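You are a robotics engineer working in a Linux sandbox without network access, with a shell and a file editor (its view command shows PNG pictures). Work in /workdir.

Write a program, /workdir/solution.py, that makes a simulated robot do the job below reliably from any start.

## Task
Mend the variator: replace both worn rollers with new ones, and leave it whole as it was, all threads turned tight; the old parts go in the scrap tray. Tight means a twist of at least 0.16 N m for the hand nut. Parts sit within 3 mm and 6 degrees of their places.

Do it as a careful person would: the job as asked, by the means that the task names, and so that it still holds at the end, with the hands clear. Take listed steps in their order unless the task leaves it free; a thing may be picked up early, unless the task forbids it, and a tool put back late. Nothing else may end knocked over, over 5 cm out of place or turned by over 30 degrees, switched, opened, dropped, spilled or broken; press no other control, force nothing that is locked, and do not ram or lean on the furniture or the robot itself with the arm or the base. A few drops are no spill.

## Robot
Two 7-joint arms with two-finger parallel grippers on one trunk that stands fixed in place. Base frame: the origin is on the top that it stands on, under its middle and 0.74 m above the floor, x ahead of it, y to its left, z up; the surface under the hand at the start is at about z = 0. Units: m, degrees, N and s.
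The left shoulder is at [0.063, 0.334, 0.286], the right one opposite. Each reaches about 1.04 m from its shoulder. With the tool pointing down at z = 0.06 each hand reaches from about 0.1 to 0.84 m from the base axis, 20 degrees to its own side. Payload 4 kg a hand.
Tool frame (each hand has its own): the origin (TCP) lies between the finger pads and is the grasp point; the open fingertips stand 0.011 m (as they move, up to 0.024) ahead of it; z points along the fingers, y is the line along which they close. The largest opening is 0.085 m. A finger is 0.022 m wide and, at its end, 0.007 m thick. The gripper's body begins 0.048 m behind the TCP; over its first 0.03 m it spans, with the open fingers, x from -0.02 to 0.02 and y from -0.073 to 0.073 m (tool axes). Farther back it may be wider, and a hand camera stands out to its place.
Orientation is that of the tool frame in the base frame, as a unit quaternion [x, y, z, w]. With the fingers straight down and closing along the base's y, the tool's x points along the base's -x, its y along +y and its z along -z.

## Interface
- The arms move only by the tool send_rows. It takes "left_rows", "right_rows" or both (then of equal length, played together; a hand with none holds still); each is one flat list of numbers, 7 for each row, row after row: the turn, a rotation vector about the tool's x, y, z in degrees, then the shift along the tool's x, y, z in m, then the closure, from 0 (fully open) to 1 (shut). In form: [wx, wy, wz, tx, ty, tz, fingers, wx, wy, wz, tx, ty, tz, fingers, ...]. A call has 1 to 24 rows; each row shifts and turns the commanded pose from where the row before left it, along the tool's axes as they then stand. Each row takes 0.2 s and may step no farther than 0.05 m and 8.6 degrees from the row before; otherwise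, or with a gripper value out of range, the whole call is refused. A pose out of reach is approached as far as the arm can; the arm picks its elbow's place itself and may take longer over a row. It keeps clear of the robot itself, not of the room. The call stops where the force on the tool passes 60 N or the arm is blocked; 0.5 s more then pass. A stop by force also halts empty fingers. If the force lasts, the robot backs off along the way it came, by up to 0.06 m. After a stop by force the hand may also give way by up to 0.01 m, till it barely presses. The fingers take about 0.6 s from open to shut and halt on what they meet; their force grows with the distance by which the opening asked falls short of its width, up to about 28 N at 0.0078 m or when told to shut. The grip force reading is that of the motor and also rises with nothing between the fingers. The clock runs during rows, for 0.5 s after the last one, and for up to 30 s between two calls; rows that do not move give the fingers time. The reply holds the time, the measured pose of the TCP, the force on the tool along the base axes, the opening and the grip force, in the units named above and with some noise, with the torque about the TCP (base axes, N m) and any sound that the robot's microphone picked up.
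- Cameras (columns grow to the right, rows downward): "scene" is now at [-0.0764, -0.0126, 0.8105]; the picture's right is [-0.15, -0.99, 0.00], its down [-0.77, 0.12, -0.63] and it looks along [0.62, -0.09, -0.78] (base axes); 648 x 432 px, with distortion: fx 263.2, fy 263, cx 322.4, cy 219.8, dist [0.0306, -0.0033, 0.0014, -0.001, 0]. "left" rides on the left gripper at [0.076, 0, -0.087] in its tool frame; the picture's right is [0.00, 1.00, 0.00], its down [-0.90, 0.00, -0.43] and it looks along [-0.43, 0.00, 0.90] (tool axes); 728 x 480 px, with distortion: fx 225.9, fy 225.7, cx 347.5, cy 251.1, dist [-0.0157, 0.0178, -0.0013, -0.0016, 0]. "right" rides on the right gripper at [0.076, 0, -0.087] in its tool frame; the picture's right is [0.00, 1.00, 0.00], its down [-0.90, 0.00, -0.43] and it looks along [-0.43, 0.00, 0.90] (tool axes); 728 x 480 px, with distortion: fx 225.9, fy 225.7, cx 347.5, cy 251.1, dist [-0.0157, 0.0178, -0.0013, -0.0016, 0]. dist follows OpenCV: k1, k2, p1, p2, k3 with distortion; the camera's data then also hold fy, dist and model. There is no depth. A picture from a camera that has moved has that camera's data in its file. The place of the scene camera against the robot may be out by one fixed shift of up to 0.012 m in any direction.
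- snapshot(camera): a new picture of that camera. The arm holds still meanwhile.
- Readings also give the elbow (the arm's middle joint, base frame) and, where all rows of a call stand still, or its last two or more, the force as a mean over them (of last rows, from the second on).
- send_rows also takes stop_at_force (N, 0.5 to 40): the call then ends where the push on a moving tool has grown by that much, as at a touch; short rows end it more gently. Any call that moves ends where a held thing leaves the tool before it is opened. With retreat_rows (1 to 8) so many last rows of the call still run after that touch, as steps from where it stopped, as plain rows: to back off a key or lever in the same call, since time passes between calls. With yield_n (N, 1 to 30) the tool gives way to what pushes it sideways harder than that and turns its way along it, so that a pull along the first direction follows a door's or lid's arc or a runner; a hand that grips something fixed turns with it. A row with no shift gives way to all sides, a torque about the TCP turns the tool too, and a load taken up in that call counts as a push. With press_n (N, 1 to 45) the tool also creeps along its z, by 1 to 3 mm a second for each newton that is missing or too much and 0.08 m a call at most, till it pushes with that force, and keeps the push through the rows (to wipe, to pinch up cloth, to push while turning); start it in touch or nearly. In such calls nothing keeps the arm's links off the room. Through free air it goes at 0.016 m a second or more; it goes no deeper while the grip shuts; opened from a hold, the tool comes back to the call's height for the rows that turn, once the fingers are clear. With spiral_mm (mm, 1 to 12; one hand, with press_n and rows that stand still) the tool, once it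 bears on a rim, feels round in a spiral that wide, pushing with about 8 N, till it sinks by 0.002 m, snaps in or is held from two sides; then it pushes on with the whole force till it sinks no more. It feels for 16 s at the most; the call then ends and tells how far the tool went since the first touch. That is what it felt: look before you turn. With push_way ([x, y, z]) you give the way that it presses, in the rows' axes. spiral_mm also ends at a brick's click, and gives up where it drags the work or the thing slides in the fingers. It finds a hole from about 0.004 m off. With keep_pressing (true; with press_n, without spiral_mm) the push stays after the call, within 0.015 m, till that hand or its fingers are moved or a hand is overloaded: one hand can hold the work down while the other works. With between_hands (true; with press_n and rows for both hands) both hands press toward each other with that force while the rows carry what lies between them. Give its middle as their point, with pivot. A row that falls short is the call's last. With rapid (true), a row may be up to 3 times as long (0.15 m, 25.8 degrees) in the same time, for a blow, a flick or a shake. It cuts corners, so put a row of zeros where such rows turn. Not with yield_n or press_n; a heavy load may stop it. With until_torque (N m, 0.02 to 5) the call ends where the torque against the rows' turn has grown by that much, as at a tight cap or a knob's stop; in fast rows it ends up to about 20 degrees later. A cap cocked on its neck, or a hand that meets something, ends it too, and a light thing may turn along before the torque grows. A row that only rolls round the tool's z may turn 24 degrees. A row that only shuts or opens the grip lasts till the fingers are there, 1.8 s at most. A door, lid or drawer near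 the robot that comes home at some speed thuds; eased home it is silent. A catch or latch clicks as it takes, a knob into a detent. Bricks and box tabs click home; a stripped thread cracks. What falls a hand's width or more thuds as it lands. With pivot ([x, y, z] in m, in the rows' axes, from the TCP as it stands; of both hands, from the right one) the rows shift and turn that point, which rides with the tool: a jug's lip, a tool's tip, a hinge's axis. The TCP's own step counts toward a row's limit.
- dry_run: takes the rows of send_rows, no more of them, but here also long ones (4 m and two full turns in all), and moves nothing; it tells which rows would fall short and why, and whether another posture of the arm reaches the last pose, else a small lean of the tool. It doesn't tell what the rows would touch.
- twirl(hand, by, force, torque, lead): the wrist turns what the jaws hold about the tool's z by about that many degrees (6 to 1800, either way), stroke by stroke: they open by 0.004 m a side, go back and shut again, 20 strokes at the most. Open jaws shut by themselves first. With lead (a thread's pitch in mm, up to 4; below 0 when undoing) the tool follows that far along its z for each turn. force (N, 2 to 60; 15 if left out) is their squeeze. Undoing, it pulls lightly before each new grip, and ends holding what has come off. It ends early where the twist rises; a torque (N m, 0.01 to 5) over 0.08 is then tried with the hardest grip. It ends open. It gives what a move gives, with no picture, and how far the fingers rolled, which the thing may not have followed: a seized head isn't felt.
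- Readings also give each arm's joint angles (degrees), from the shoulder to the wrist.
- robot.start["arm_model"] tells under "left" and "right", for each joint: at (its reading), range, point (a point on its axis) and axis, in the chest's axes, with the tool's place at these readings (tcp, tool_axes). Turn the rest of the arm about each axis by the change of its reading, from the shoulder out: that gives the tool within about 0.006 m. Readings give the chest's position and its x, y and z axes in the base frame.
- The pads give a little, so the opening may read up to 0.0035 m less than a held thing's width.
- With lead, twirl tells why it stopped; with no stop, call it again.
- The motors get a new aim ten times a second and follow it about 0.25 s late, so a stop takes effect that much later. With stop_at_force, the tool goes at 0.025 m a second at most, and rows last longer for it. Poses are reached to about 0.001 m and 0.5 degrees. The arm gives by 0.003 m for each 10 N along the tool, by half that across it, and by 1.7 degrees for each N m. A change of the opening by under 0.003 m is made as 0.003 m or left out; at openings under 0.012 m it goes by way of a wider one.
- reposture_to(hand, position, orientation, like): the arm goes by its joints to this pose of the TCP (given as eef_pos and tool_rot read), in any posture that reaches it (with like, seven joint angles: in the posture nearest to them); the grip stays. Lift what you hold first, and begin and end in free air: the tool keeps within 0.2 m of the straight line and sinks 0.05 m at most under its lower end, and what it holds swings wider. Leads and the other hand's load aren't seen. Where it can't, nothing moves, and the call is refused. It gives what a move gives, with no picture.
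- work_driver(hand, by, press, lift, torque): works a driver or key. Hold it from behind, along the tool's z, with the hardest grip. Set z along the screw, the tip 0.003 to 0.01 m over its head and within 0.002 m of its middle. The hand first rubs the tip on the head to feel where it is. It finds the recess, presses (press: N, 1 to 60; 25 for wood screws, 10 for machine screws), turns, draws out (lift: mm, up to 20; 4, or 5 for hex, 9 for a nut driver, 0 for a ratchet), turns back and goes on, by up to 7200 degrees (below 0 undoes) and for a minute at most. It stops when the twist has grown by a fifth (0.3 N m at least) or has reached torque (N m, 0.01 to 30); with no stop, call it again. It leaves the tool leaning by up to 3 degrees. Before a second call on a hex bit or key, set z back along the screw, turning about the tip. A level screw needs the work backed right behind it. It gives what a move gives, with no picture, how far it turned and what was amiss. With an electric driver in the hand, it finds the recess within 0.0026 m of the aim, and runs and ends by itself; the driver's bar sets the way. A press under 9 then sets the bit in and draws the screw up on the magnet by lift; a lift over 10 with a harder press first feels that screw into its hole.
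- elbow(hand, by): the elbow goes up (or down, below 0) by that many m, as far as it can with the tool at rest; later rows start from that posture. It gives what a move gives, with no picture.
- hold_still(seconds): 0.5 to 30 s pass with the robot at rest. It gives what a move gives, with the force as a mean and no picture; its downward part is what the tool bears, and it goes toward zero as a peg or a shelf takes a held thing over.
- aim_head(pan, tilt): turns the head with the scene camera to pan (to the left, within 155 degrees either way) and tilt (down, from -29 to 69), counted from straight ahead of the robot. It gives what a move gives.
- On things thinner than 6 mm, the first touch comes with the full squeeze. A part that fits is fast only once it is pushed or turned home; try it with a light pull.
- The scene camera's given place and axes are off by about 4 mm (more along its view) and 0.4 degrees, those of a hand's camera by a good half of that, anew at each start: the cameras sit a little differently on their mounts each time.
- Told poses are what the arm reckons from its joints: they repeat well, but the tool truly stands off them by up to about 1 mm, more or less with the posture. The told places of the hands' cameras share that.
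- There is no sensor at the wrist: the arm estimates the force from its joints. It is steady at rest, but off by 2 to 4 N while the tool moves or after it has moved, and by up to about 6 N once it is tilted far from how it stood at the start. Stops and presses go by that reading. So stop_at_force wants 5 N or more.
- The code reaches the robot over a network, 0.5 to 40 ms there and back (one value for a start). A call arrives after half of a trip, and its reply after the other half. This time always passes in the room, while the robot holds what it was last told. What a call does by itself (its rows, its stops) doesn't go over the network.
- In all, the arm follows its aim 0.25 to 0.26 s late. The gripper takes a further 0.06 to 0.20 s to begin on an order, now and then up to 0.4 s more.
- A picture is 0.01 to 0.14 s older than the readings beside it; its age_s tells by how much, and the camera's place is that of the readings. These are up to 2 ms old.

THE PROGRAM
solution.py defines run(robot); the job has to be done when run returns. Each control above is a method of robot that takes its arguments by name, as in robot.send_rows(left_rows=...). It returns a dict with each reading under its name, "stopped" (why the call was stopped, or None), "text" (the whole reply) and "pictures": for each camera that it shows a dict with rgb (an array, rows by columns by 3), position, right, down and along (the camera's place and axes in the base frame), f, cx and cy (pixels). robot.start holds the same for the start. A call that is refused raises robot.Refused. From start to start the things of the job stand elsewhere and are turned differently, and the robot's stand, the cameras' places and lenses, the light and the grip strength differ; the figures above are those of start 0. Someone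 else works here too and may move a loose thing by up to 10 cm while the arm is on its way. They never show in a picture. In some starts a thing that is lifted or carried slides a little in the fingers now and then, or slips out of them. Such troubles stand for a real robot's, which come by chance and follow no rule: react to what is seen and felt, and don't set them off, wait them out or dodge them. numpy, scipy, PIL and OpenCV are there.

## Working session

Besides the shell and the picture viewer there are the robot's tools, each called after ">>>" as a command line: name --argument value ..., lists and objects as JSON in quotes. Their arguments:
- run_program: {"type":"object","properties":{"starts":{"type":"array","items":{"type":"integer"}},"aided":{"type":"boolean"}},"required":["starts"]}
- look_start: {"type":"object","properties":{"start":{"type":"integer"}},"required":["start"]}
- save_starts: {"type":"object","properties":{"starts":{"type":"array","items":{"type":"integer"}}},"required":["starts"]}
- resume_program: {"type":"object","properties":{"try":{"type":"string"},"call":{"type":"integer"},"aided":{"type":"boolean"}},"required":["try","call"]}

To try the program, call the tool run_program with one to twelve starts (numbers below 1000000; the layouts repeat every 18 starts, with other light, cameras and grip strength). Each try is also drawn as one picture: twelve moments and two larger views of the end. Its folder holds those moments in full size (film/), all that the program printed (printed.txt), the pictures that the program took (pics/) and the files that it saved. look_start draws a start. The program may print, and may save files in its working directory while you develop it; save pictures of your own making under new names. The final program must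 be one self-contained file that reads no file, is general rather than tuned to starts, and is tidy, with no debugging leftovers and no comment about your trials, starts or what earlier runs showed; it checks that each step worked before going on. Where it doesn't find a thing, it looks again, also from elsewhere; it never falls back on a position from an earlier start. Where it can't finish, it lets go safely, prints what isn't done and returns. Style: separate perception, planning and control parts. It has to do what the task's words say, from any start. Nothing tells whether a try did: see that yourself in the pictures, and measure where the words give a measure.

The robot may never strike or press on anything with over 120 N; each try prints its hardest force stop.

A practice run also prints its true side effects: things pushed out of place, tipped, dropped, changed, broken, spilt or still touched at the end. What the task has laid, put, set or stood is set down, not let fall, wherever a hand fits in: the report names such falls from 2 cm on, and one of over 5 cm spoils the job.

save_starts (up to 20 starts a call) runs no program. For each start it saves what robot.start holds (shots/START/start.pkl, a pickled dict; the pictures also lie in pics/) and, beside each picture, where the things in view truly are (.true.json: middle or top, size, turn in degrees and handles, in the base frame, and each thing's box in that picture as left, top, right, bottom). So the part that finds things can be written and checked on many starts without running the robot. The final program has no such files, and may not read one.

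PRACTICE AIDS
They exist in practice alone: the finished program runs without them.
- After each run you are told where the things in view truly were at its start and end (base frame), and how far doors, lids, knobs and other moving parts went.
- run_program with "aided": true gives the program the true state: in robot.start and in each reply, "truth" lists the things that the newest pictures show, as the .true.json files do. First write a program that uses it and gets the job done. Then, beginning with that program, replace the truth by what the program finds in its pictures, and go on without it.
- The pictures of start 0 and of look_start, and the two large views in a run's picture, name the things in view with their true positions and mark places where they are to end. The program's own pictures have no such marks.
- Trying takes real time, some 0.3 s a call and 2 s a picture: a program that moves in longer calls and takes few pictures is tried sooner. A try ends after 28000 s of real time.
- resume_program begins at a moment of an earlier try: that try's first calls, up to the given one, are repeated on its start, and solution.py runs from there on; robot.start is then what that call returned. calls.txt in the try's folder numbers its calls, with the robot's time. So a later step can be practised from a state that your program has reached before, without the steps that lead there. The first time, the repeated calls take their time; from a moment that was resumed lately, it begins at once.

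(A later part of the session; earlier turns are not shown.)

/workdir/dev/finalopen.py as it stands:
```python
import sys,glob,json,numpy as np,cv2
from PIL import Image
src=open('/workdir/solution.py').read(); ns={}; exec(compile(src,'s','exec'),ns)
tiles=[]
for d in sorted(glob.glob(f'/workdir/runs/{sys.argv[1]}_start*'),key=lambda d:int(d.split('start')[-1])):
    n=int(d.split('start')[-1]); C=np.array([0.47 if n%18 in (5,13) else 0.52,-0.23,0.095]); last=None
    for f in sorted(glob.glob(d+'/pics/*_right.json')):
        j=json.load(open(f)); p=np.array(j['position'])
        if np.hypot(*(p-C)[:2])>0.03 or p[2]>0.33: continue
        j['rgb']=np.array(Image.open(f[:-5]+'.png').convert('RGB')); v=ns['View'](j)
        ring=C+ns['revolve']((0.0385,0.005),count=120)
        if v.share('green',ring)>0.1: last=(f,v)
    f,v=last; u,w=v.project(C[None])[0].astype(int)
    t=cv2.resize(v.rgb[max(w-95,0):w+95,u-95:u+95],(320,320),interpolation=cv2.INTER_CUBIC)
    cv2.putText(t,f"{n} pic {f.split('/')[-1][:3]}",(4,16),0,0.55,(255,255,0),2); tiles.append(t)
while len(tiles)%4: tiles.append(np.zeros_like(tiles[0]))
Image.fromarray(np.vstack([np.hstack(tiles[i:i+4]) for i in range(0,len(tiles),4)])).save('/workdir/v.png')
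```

>>> run_program --starts '[86,87,88,89,90,91,92,93,95,96,101,102]' --aided false

```text
start 86: the program ran to its end; ended at 423 s after 227 calls; force stops 0; side effects: none; picture: runs/046_start86/film.png
truly, at the start (base frame, m): fan pulley middle [0.52, -0.23, 0.053], turned 0.0 degrees; sliding pulley middle [0.52, -0.23, 0.089], turned 0.0 degrees; variator roller middle [0.709, -0.26, 0.02], turned 4.0 degrees; variator roller middle [0.721, -0.16, 0.02], turned -106.0 degrees; dust cover middle [0.52, -0.23, 0.116], turned 0.0 degrees; clamp washer middle [0.52, -0.23, 0.14], turned 0.0 degrees; hand nut middle [0.52, -0.23, 0.152], turned 0.0 degrees; scrap top [0.79, -0.08, 0.013], turned 0.0 degrees; variator leaflet middle [0.544, 0.139, 0.133], turned 1.0 degrees
truly, at the end (base frame, m): fan pulley middle [0.519, -0.23, 0.053], turned 0.0 degrees; sliding pulley middle [0.519, -0.23, 0.089], turned 2.0 degrees; variator roller middle [0.5, -0.264, 0.093], turned -118.0 degrees; dust cover middle [0.519, -0.23, 0.116], turned 1.0 degrees; clamp washer middle [0.519, -0.23, 0.14], turned -1.0 degrees; hand nut middle [0.519, -0.23, 0.152], turned 75.0 degrees; worn roller middle [0.809, -0.08, 0.025], turned 0.0 degrees; worn roller middle [0.775, -0.08, 0.025], turned 180.0 degrees; scrap top [0.79, -0.08, 0.013], turned 0.0 degrees; variator leaflet middle [0.544, 0.139, 0.133], turned 1.0 degrees; scrap tray middle [0.79, -0.08, 0.024], turned 0.0 degrees; variator board middle [0.52, -0.155, 0.011], turned 0.0 degrees; variator stand middle [0.519, -0.23, 0.082], turned 0.0 degrees
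The variator is mended.

start 87: the program ran to its end; ended at 440 s after 235 calls; force stops 0; side effects: none; picture: runs/046_start87/film.png
truly, at the start (base frame, m): fan pulley middle [0.52, -0.23, 0.053], turned 0.0 degrees; sliding pulley middle [0.52, -0.23, 0.089], turned 0.0 degrees; variator roller middle [0.721, -0.29, 0.02], turned -97.0 degrees; variator roller middle [0.718, -0.226, 0.02], turned -180.0 degrees; dust cover middle [0.52, -0.23, 0.116], turned 0.0 degrees; clamp washer middle [0.52, -0.23, 0.14], turned 0.0 degrees; hand nut middle [0.52, -0.23, 0.152], turned 0.0 degrees; scrap top [0.79, -0.08, 0.013], turned 0.0 degrees; variator stand middle [0.52, -0.23, 0.082], turned 0.0 degrees; variator board middle [0.52, -0.155, 0.011], turned 0.0 degrees; variator leaflet middle [0.516, 0.131, 0.133], turned -1.0 degrees
truly, at the end (base frame, m): fan pulley middle [0.519, -0.231, 0.053], turned 1.0 degrees; sliding pulley middle [0.519, -0.232, 0.089], turned 2.0 degrees; variator roller middle [0.538, -0.198, 0.093], turned -119.0 degrees; dust cover middle [0.519, -0.231, 0.116], turned 0.0 degrees; clamp washer middle [0.519, -0.231, 0.14], turned 1.0 degrees; hand nut middle [0.519, -0.231, 0.152], turned 81.0 degrees; worn roller middle [0.813, -0.082, 0.025], turned -1.0 degrees; worn roller middle [0.779, -0.081, 0.024], turned 180.0 degrees; scrap top [0.79, -0.081, 0.013], turned 0.0 degrees; variator leaflet middle [0.516, 0.131, 0.133], turned -1.0 degrees; variator board middle [0.519, -0.156, 0.011], turned 0.0 degrees; variator stand middle [0.519, -0.231, 0.082], turned 0.0 degrees; scrap tray middle [0.79, -0.081, 0.024], turned 0.0 degrees
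The variator is mended.

start 88: the program ran to its end; ended at 463 s after 248 calls; force stops 0; side effects: none; picture: runs/046_start88/film.png
truly, at the start (base frame, m): fan pulley middle [0.52, -0.23, 0.053], turned 0.0 degrees; sliding pulley middle [0.52, -0.23, 0.089], turned 0.0 degrees; variator roller middle [0.65, -0.139, 0.02], turned -60.0 degrees; variator roller middle [0.671, -0.236, 0.02], turned -92.0 degrees; dust cover middle [0.52, -0.23, 0.116], turned 0.0 degrees; clamp washer middle [0.52, -0.23, 0.14], turned 0.0 degrees; hand nut middle [0.52, -0.23, 0.152], turned 0.0 degrees; scrap top [0.79, -0.08, 0.013], turned 0.0 degrees; variator stand middle [0.52, -0.23, 0.082], turned 0.0 degrees; variator board middle [0.52, -0.155, 0.011], turned 0.0 degrees
truly, at the end (base frame, m): fan pulley middle [0.52, -0.229, 0.053], turned 1.0 degrees; sliding pulley middle [0.52, -0.229, 0.089], turned 1.0 degrees; variator roller middle [0.538, -0.195, 0.093], turned 61.0 degrees; variator roller middle [0.502, -0.262, 0.094], turned -119.0 degrees; dust cover middle [0.521, -0.229, 0.116], turned -1.0 degrees; clamp washer middle [0.521, -0.229, 0.14], turned -2.0 degrees; hand nut middle [0.52, -0.229, 0.152], turned 77.0 degrees; worn roller middle [0.806, -0.078, 0.025], turned 1.0 degrees; worn roller middle [0.768, -0.078, 0.024], turned 180.0 degrees; scrap top [0.79, -0.08, 0.013], turned 0.0 degrees; variator leaflet middle [0.589, 0.163, 0.133], turned 10.0 degrees; scrap tray middle [0.79, -0.08, 0.024], turned 0.0 degrees; variator board middle [0.52, -0.155, 0.011], turned 0.0 degrees; variator stand middle [0.52, -0.229, 0.082], turned 0.0 degrees
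Trying again: the dust cover slipped out of the fingers.
The variator is mended.

start 89: the program ran to its end; ended at 447 s after 246 calls; force stops 0; side effects: none; picture: runs/046_start89/film.png
truly, at the start (base frame, m): fan pulley middle [0.52, -0.23, 0.053], turned 0.0 degrees; sliding pulley middle [0.52, -0.23, 0.089], turned 0.0 degrees; variator roller middle [0.679, -0.307, 0.02], turned -95.0 degrees; variator roller middle [0.704, -0.23, 0.02], turned -99.0 degrees; dust cover middle [0.52, -0.23, 0.116], turned 0.0 degrees; clamp washer middle [0.52, -0.23, 0.14], turned 0.0 degrees; hand nut middle [0.52, -0.23, 0.152], turned 0.0 degrees; scrap top [0.79, -0.08, 0.013], turned 0.0 degrees; variator leaflet middle [0.497, 0.158, 0.133], turned 10.0 degrees; variator stand middle [0.52, -0.23, 0.082], turned 0.0 degrees
truly, at the end (base frame, m): fan pulley middle [0.519, -0.229, 0.053], turned 0.0 degrees; sliding pulley middle [0.519, -0.229, 0.089], turned -1.0 degrees; variator roller middle [0.538, -0.197, 0.093], turned -120.0 degrees; variator roller middle [0.499, -0.262, 0.094], turned -120.0 degrees; dust cover middle [0.519, -0.229, 0.116], turned 0.0 degrees; clamp washer middle [0.519, -0.229, 0.14], turned 0.0 degrees; hand nut middle [0.519, -0.229, 0.152], turned 72.0 degrees; worn roller middle [0.8, -0.079, 0.025], turned 0.0 degrees; worn roller middle [0.764, -0.08, 0.024], turned 180.0 degrees; scrap top [0.789, -0.08, 0.013], turned 0.0 degrees; variator board middle [0.519, -0.154, 0.011], turned 0.0 degrees; variator leaflet middle [0.497, 0.158, 0.133], turned 10.0 degrees; variator stand middle [0.519, -0.229, 0.082], turned 0.0 degrees; scrap tray middle [0.789, -0.08, 0.024], turned 0.0 degrees
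The variator is mended.

start 90: the program ran to its end; ended at 447 s after 252 calls; force stops 0; side effects: none; picture: runs/046_start90/film.png
truly, at the start (base frame, m): fan pulley middle [0.52, -0.23, 0.053], turned 0.0 degrees; sliding pulley middle [0.52, -0.23, 0.089], turned 0.0 degrees; variator roller middle [0.691, -0.253, 0.02], turned 44.0 degrees; variator roller middle [0.614, -0.189, 0.02], turned -89.0 degrees; dust cover middle [0.52, -0.23, 0.116], turned 0.0 degrees; clamp washer middle [0.52, -0.23, 0.14], turned 0.0 degrees; hand nut middle [0.52, -0.23, 0.152], turned 0.0 degrees; scrap top [0.79, -0.08, 0.013], turned 0.0 degrees; variator leaflet middle [0.563, 0.157, 0.133], turned -9.0 degrees; variator board middle [0.52, -0.155, 0.011], turned 0.0 degrees; variator stand middle [0.52, -0.23, 0.082], turned 0.0 degrees; scrap tray middle [0.79, -0.08, 0.024], turned 0.0 degrees
truly, at the end (base frame, m): fan pulley middle [0.519, -0.229, 0.053], turned 0.0 degrees; sliding pulley middle [0.519, -0.229, 0.089], turned 1.0 degrees; variator roller middle [0.538, -0.196, 0.094], turned 61.0 degrees; variator roller middle [0.5, -0.263, 0.094], turned -120.0 degrees; dust cover middle [0.519, -0.229, 0.116], turned 0.0 degrees; clamp washer middle [0.519, -0.23, 0.14], turned 0.0 degrees; hand nut middle [0.519, -0.229, 0.152], turned 76.0 degrees; worn roller middle [0.817, -0.081, 0.025], turned 0.0 degrees; worn roller middle [0.777, -0.079, 0.024], turned -179.0 degrees; scrap top [0.79, -0.08, 0.013], turned 0.0 degrees; variator leaflet middle [0.563, 0.157, 0.133], turned -9.0 degrees; scrap tray middle [0.79, -0.08, 0.024], turned 0.0 degrees; variator board middle [0.519, -0.155, 0.011], turned 0.0 degrees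; variator stand middle [0.519, -0.229, 0.082], turned 0.0 degrees
Trying again: the fingers did not get hold of the new roller.
Trying again: the fingers did not get hold of the ramp plate.
The variator is mended.

start 91: the program ran to its end; ended at 473 s after 257 calls; force stops 0; side effects: none; picture: runs/046_start91/film.png
truly, at the start (base frame, m): fan pulley middle [0.52, -0.23, 0.053], turned 0.0 degrees; sliding pulley middle [0.52, -0.23, 0.089], turned 0.0 degrees; variator roller middle [0.444, -0.349, 0.009], turned -33.0 degrees; variator roller middle [0.698, -0.306, 0.021], turned -115.0 degrees; dust cover middle [0.52, -0.23, 0.116], turned 0.0 degrees; clamp washer middle [0.52, -0.23, 0.14], turned 0.0 degrees; hand nut middle [0.52, -0.23, 0.152], turned 0.0 degrees; scrap top [0.79, -0.08, 0.013], turned 0.0 degrees; variator leaflet middle [0.607, 0.155, 0.133], turned 1.0 degrees; variator stand middle [0.52, -0.23, 0.082], turned 0.0 degrees; variator board middle [0.52, -0.155, 0.011], turned 0.0 degrees; scrap tray middle [0.79, -0.08, 0.024], turned 0.0 degrees
truly, at the end (base frame, m): fan pulley middle [0.519, -0.231, 0.053], turned 0.0 degrees; sliding pulley middle [0.519, -0.231, 0.089], turned 1.0 degrees; variator roller middle [0.5, -0.265, 0.093], turned -119.0 degrees; variator roller middle [0.538, -0.197, 0.094], turned -119.0 degrees; dust cover middle [0.519, -0.231, 0.116], turned 0.0 degrees; clamp washer middle [0.519, -0.231, 0.14], turned 8.0 degrees; hand nut middle [0.519, -0.231, 0.152], turned 79.0 degrees; worn roller middle [0.814, -0.081, 0.025], turned 1.0 degrees; worn roller middle [0.779, -0.081, 0.024], turned -180.0 degrees; scrap top [0.79, -0.081, 0.013], turned 0.0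 degrees; variator leaflet middle [0.607, 0.155, 0.133], turned 1.0 degrees; scrap tray middle [0.79, -0.081, 0.024], turned 0.0 degrees; variator board middle [0.52, -0.156, 0.011], turned 0.0 degrees; variator stand middle [0.519, -0.231, 0.082], turned 0.0 degrees
Trying again: the fingers did not get hold of the washer.
The variator is mended.

start 92: the program ran to its end; ended at 450 s after 248 calls; force stops 0; side effects: none; picture: runs/046_start92/film.png
truly, at the start (base frame, m): fan pulley middle [0.52, -0.23, 0.053], turned 0.0 degrees; sliding pulley middle [0.52, -0.23, 0.089], turned 0.0 degrees; variator roller middle [0.641, -0.149, 0.02], turned 126.0 degrees; variator roller middle [0.625, -0.19, 0.02], turned 85.0 degrees; dust cover middle [0.52, -0.23, 0.116], turned 0.0 degrees; clamp washer middle [0.52, -0.23, 0.14], turned 0.0 degrees; hand nut middle [0.52, -0.23, 0.152], turned 0.0 degrees; scrap top [0.79, -0.08, 0.013], turned 0.0 degrees; variator leaflet middle [0.49, 0.144, 0.133], turned -5.0 degrees; variator stand middle [0.52, -0.23, 0.082], turned 0.0 degrees; variator board middle [0.52, -0.155, 0.011], turned 0.0 degrees
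truly, at the end (base frame, m): fan pulley middle [0.519, -0.23, 0.053], turned 1.0 degrees; sliding pulley middle [0.519, -0.229, 0.089], turned 3.0 degrees; variator roller middle [0.501, -0.263, 0.094], turned 63.0 degrees; variator roller middle [0.536, -0.195, 0.093], turned 62.0 degrees; dust cover middle [0.519, -0.229, 0.116], turned 0.0 degrees; clamp washer middle [0.519, -0.229, 0.14], turned -1.0 degrees; hand nut middle [0.519, -0.23, 0.152], turned 128.0 degrees; worn roller middle [0.81, -0.08, 0.025], turned 0.0 degrees; worn roller middle [0.777, -0.079, 0.024], turned 180.0 degrees; scrap top [0.789, -0.08, 0.013], turned 0.0 degrees; scrap tray middle [0.789, -0.08, 0.024], turned 0.0 degrees; variator leaflet middle [0.49, 0.144, 0.133], turned -5.0 degrees; variator board middle [0.519, -0.155, 0.011], turned 0.0 degrees; variator stand middle [0.519, -0.23, 0.082], turned 0.0 degrees
Trying again: the hand nut slipped out of the fingers.
Trying again: the washer slipped out of the fingers.
The variator is mended.

start 93: the program ran to its end; ended at 444 s after 235 calls; force stops 0; side effects: none; picture: runs/046_start93/film.png
truly, at the start (base frame, m): fan pulley middle [0.52, -0.23, 0.053], turned 0.0 degrees; sliding pulley middle [0.52, -0.23, 0.089], turned 0.0 degrees; variator roller middle [0.639, -0.149, 0.02], turned -132.0 degrees; variator roller middle [0.696, -0.313, 0.02], turned -41.0 degrees; dust cover middle [0.52, -0.23, 0.116], turned 0.0 degrees; clamp washer middle [0.52, -0.23, 0.14], turned 0.0 degrees; hand nut middle [0.52, -0.23, 0.152], turned 0.0 degrees; scrap top [0.79, -0.08, 0.013], turned 0.0 degrees; variator stand middle [0.52, -0.23, 0.082], turned 0.0 degrees; variator board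 middle [0.52, -0.155, 0.011], turned 0.0 degrees; variator leaflet middle [0.581, 0.148, 0.133], turned -3.0 degrees
truly, at the end (base frame, m): fan pulley middle [0.519, -0.23, 0.053], turned 0.0 degrees; sliding pulley middle [0.518, -0.229, 0.089], turned 0.0 degrees; variator roller middle [0.538, -0.196, 0.093], turned -120.0 degrees; variator roller middle [0.499, -0.261, 0.093], turned -121.0 degrees; dust cover middle [0.519, -0.229, 0.116], turned 0.0 degrees; clamp washer middle [0.519, -0.229, 0.14], turned 0.0 degrees; hand nut middle [0.519, -0.23, 0.152], turned 72.0 degrees; worn roller middle [0.808, -0.08, 0.025], turned 0.0 degrees; worn roller middle [0.777, -0.081, 0.024], turned 180.0 degrees; scrap top [0.789, -0.08, 0.013], turned 0.0 degrees; variator leaflet middle [0.581, 0.148, 0.133], turned -3.0 degrees; variator board middle [0.519, -0.155, 0.011], turned 0.0 degrees; variator stand middle [0.519, -0.23, 0.082], turned 0.0 degrees; scrap tray middle [0.789, -0.08, 0.024], turned 0.0 degrees
The variator is mended.

start 95: the program ran to its end; ended at 428 s after 226 calls; force stops 0; side effects: none; picture: runs/046_start95/film.png
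truly, at the start (base frame, m): fan pulley middle [0.47, -0.23, 0.053], turned 0.0 degrees; sliding pulley middle [0.47, -0.23, 0.089], turned 0.0 degrees; variator roller middle [0.586, -0.158, 0.02], turned -70.0 degrees; variator roller middle [0.665, -0.305, 0.02], turned 44.0 degrees; dust cover middle [0.47, -0.23, 0.116], turned 0.0 degrees; clamp washer middle [0.47, -0.23, 0.14], turned 0.0 degrees; hand nut middle [0.47, -0.23, 0.152], turned 0.0 degrees; scrap top [0.74, -0.08, 0.013], turned 0.0 degrees; variator leaflet middle [0.538, 0.154, 0.133], turned -1.0 degrees
truly, at the end (base frame, m): fan pulley middle [0.469, -0.23, 0.053], turned 0.0 degrees; sliding pulley middle [0.469, -0.23, 0.089], turned 0.0 degrees; variator roller middle [0.488, -0.195, 0.093], turned -120.0 degrees; variator roller middle [0.45, -0.262, 0.094], turned 60.0 degrees; dust cover middle [0.47, -0.23, 0.116], turned 0.0 degrees; clamp washer middle [0.469, -0.229, 0.14], turned -1.0 degrees; hand nut middle [0.469, -0.23, 0.152], turned 78.0 degrees; worn roller middle [0.714, -0.098, 0.025], turned -1.0 degrees; worn roller middle [0.727, -0.059, 0.024], turned -90.0 degrees; scrap top [0.74, -0.08, 0.013], turned 0.0 degrees; scrap tray middle [0.74, -0.08, 0.024], turned 0.0 degrees; variator leaflet middle [0.538, 0.154, 0.133], turned -1.0 degrees; variator board middle [0.469, -0.155, 0.011], turned 0.0 degrees; variator stand middle [0.469, -0.23, 0.082], turned 0.0 degrees
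The variator is mended.

start 96: the program ran to its end; ended at 515 s after 285 calls; force stops 0; side effects: none; picture: runs/046_start96/film.png
truly, at the start (base frame, m): fan pulley middle [0.52, -0.23, 0.053], turned 0.0 degrees; sliding pulley middle [0.52, -0.23, 0.089], turned 0.0 degrees; variator roller middle [0.723, -0.16, 0.02], turned 95.0 degrees; variator roller middle [0.471, -0.353, 0.009], turned -178.0 degrees; dust cover middle [0.52, -0.23, 0.116], turned 0.0 degrees; clamp washer middle [0.52, -0.23, 0.14], turned 0.0 degrees; hand nut middle [0.52, -0.23, 0.152], turned 0.0 degrees; scrap top [0.79, -0.08, 0.013], turned 0.0 degrees; variator leaflet middle [0.579, 0.161, 0.133], turned -11.0 degrees; variator stand middle [0.52, -0.23, 0.082], turned 0.0 degrees; variator board middle [0.52, -0.155, 0.011], turned 0.0 degrees
truly, at the end (base frame, m): fan pulley middle [0.519, -0.23, 0.053], turned 1.0 degrees; sliding pulley middle [0.518, -0.229, 0.089], turned 0.0 degrees; variator roller middle [0.538, -0.196, 0.093], turned -120.0 degrees; variator roller middle [0.499, -0.263, 0.093], turned 60.0 degrees; dust cover middle [0.519, -0.23, 0.116], turned 0.0 degrees; clamp washer middle [0.519, -0.23, 0.14], turned 1.0 degrees; hand nut middle [0.519, -0.23, 0.152], turned 72.0 degrees; worn roller middle [0.814, -0.062, 0.025], turned 0.0 degrees; worn roller middle [0.777, -0.08, 0.024], turned 180.0 degrees; scrap top [0.789, -0.08, 0.013], turned 0.0 degrees; variator leaflet middle [0.579, 0.161, 0.133], turned -11.0 degrees; scrap tray middle [0.789, -0.08, 0.024], turned 0.0 degrees; variator board middle [0.519, -0.155, 0.011], turned 0.0 degrees; variator stand middle [0.519, -0.23, 0.082], turned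 0.0 degrees
The variator is mended.

start 101: the program ran to its end; ended at 498 s after 276 calls; force stops 0; side effects: none; picture: runs/046_start101/film.png
truly, at the start (base frame, m): fan pulley middle [0.52, -0.23, 0.053], turned 0.0 degrees; sliding pulley middle [0.52, -0.23, 0.089], turned 0.0 degrees; variator roller middle [0.633, -0.353, 0.009], turned 0.0 degrees; variator roller middle [0.726, -0.316, 0.02], turned 42.0 degrees; dust cover middle [0.52, -0.23, 0.116], turned 0.0 degrees; clamp washer middle [0.52, -0.23, 0.14], turned 0.0 degrees; hand nut middle [0.52, -0.23, 0.152], turned 0.0 degrees; scrap top [0.79, -0.08, 0.013], turned 0.0 degrees; variator leaflet middle [0.518, 0.148, 0.133], turned 0.0 degrees
truly, at the end (base frame, m): fan pulley middle [0.521, -0.23, 0.053], turned -1.0 degrees; sliding pulley middle [0.521, -0.231, 0.089], turned 1.0 degrees; dust cover middle [0.521, -0.23, 0.116], turned 2.0 degrees; clamp washer middle [0.521, -0.23, 0.14], turned -1.0 degrees; hand nut middle [0.521, -0.23, 0.152], turned 76.0 degrees; worn roller middle [0.822, -0.098, 0.025], turned 0.0 degrees; worn roller middle [0.792, -0.081, 0.024], turned 180.0 degrees; scrap top [0.791, -0.08, 0.013], turned 0.0 degrees; variator leaflet middle [0.518, 0.148, 0.133], turned 0.0 degrees; variator board middle [0.521, -0.155, 0.011], turned 0.0 degrees; variator stand middle [0.521, -0.23, 0.082], turned 0.0 degrees; scrap tray middle [0.791, -0.08, 0.024], turned 0.0 degrees
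Trying again: the ramp plate did not come down on its seat.
Trying again: the fingers did not get hold of the washer.
The variator is mended.

start 102: the program ran to its end; ended at 476 s after 245 calls; force stops 0; side effects: none; picture: runs/046_start102/film.png
truly, at the start (base frame, m): fan pulley middle [0.52, -0.23, 0.053], turned 0.0 degrees; sliding pulley middle [0.52, -0.23, 0.089], turned 0.0 degrees; variator roller middle [0.676, -0.138, 0.021], turned -62.0 degrees; variator roller middle [0.631, -0.346, 0.009], turned -169.0 degrees; dust cover middle [0.52, -0.23, 0.116], turned 0.0 degrees; clamp washer middle [0.52, -0.23, 0.14], turned 0.0 degrees; hand nut middle [0.52, -0.23, 0.152], turned 0.0 degrees; scrap top [0.79, -0.08, 0.013], turned 0.0 degrees; variator stand middle [0.52, -0.23, 0.082], turned 0.0 degrees; variator leaflet middle [0.586, 0.151, 0.133], turned 2.0 degrees
truly, at the end (base frame, m): fan pulley middle [0.52, -0.231, 0.053], turned 0.0 degrees; sliding pulley middle [0.521, -0.231, 0.089], turned -2.0 degrees; variator roller middle [0.541, -0.199, 0.094], turned 57.0 degrees; dust cover middle [0.52, -0.23, 0.116], turned 0.0 degrees; clamp washer middle [0.52, -0.231, 0.14], turned 1.0 degrees; hand nut middle [0.52, -0.231, 0.152], turned 78.0 degrees; worn roller middle [0.816, -0.082, 0.025], turned 0.0 degrees; worn roller middle [0.781, -0.082, 0.025], turned 179.0 degrees; scrap top [0.79, -0.081, 0.013], turned 0.0 degrees; variator leaflet middle [0.586, 0.151, 0.133], turned 2.0 degrees; variator board middle [0.52, -0.156, 0.011], turned 0.0 degrees; variator stand middle [0.52, -0.231, 0.082], turned 0.0 degrees; scrap tray middle [0.79, -0.081, 0.024], turned 0.0 degrees
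The variator is mended.
```

```bash
cd /workdir; python dev/finalopen.py 046; cp v.png v1.png; python dev/finalplate.py 046; cmp solution.py dev/final_046.py && cmp solution.py runs/046_start101/solution.py && echo same
```

```text
same
```

View /workdir/v1.png

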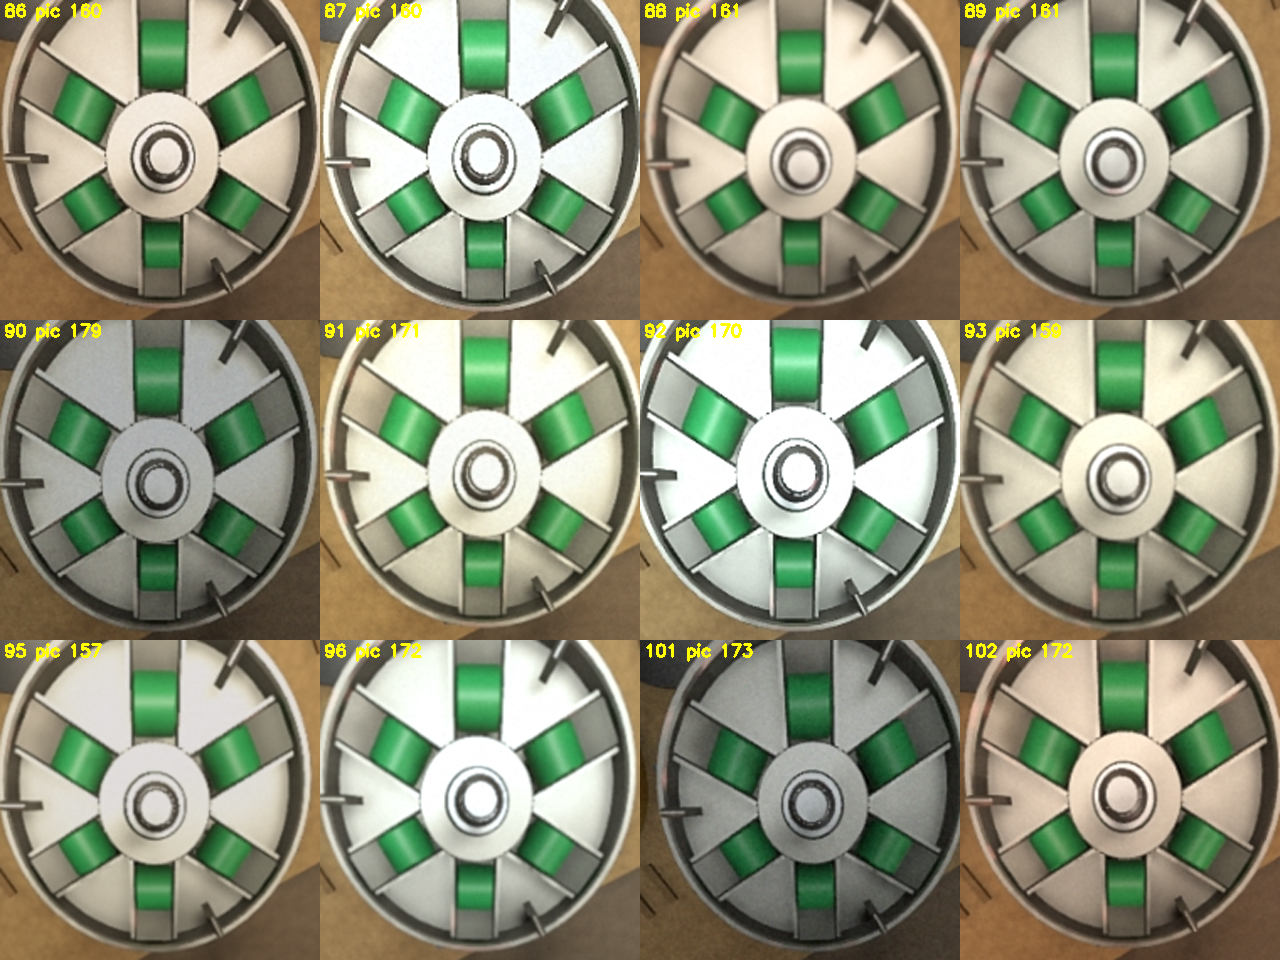

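View /workdir/v.png

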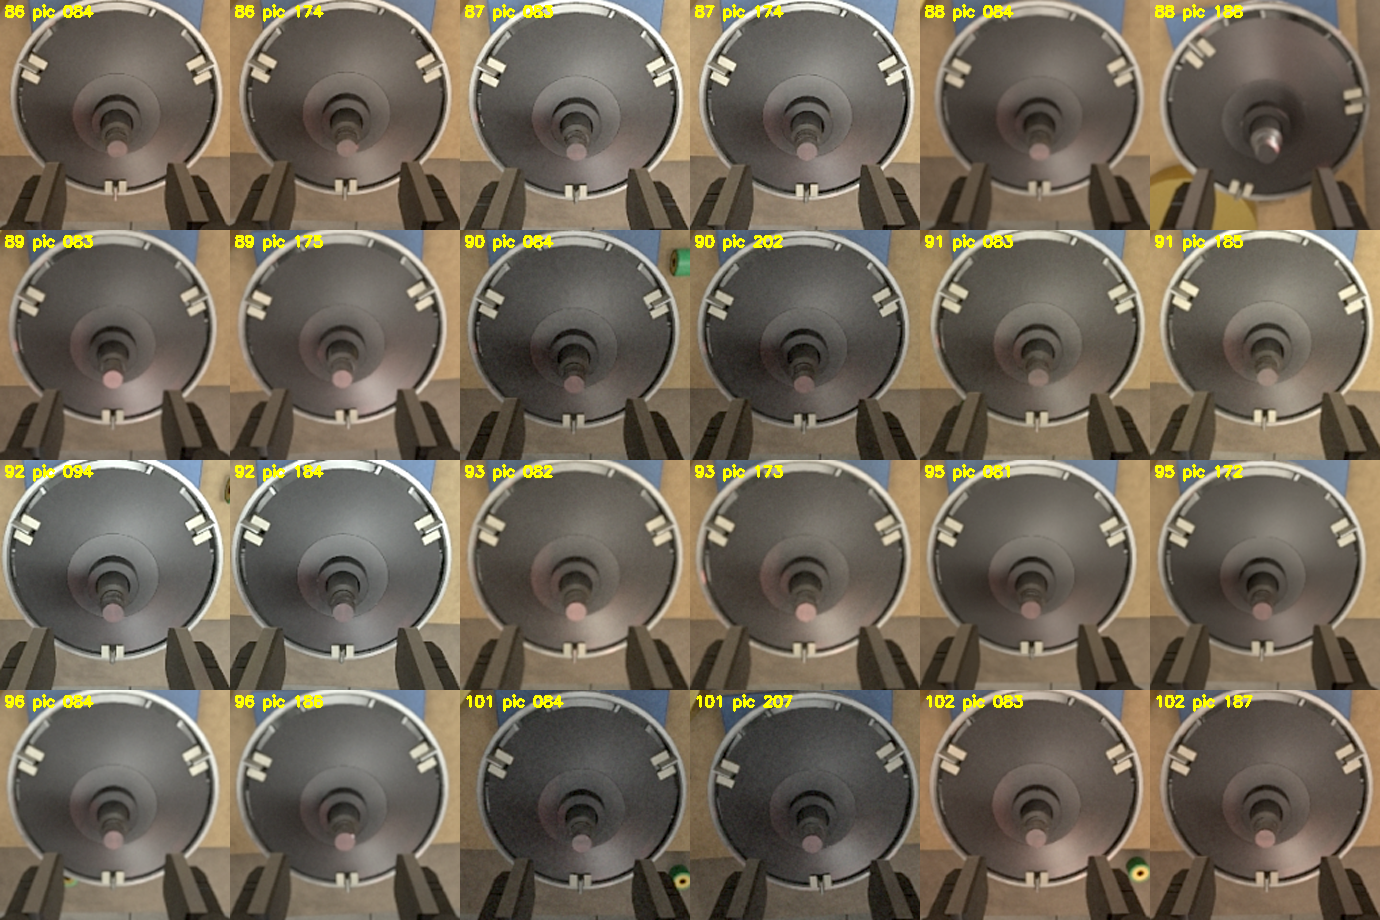

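```bash
cd /workdir && cmp solution.py dev/final_046.py && echo "identical to the tried build" && python3 -m py_compile solution.py && echo compiles && wc -l solution.py && grep -nE "\bopen\(|truth|pickle|imread|imwrite|np\.load|np\.save" solution.py | head
```

```text
identical to the tried build
compiles
2182 solution.py
```

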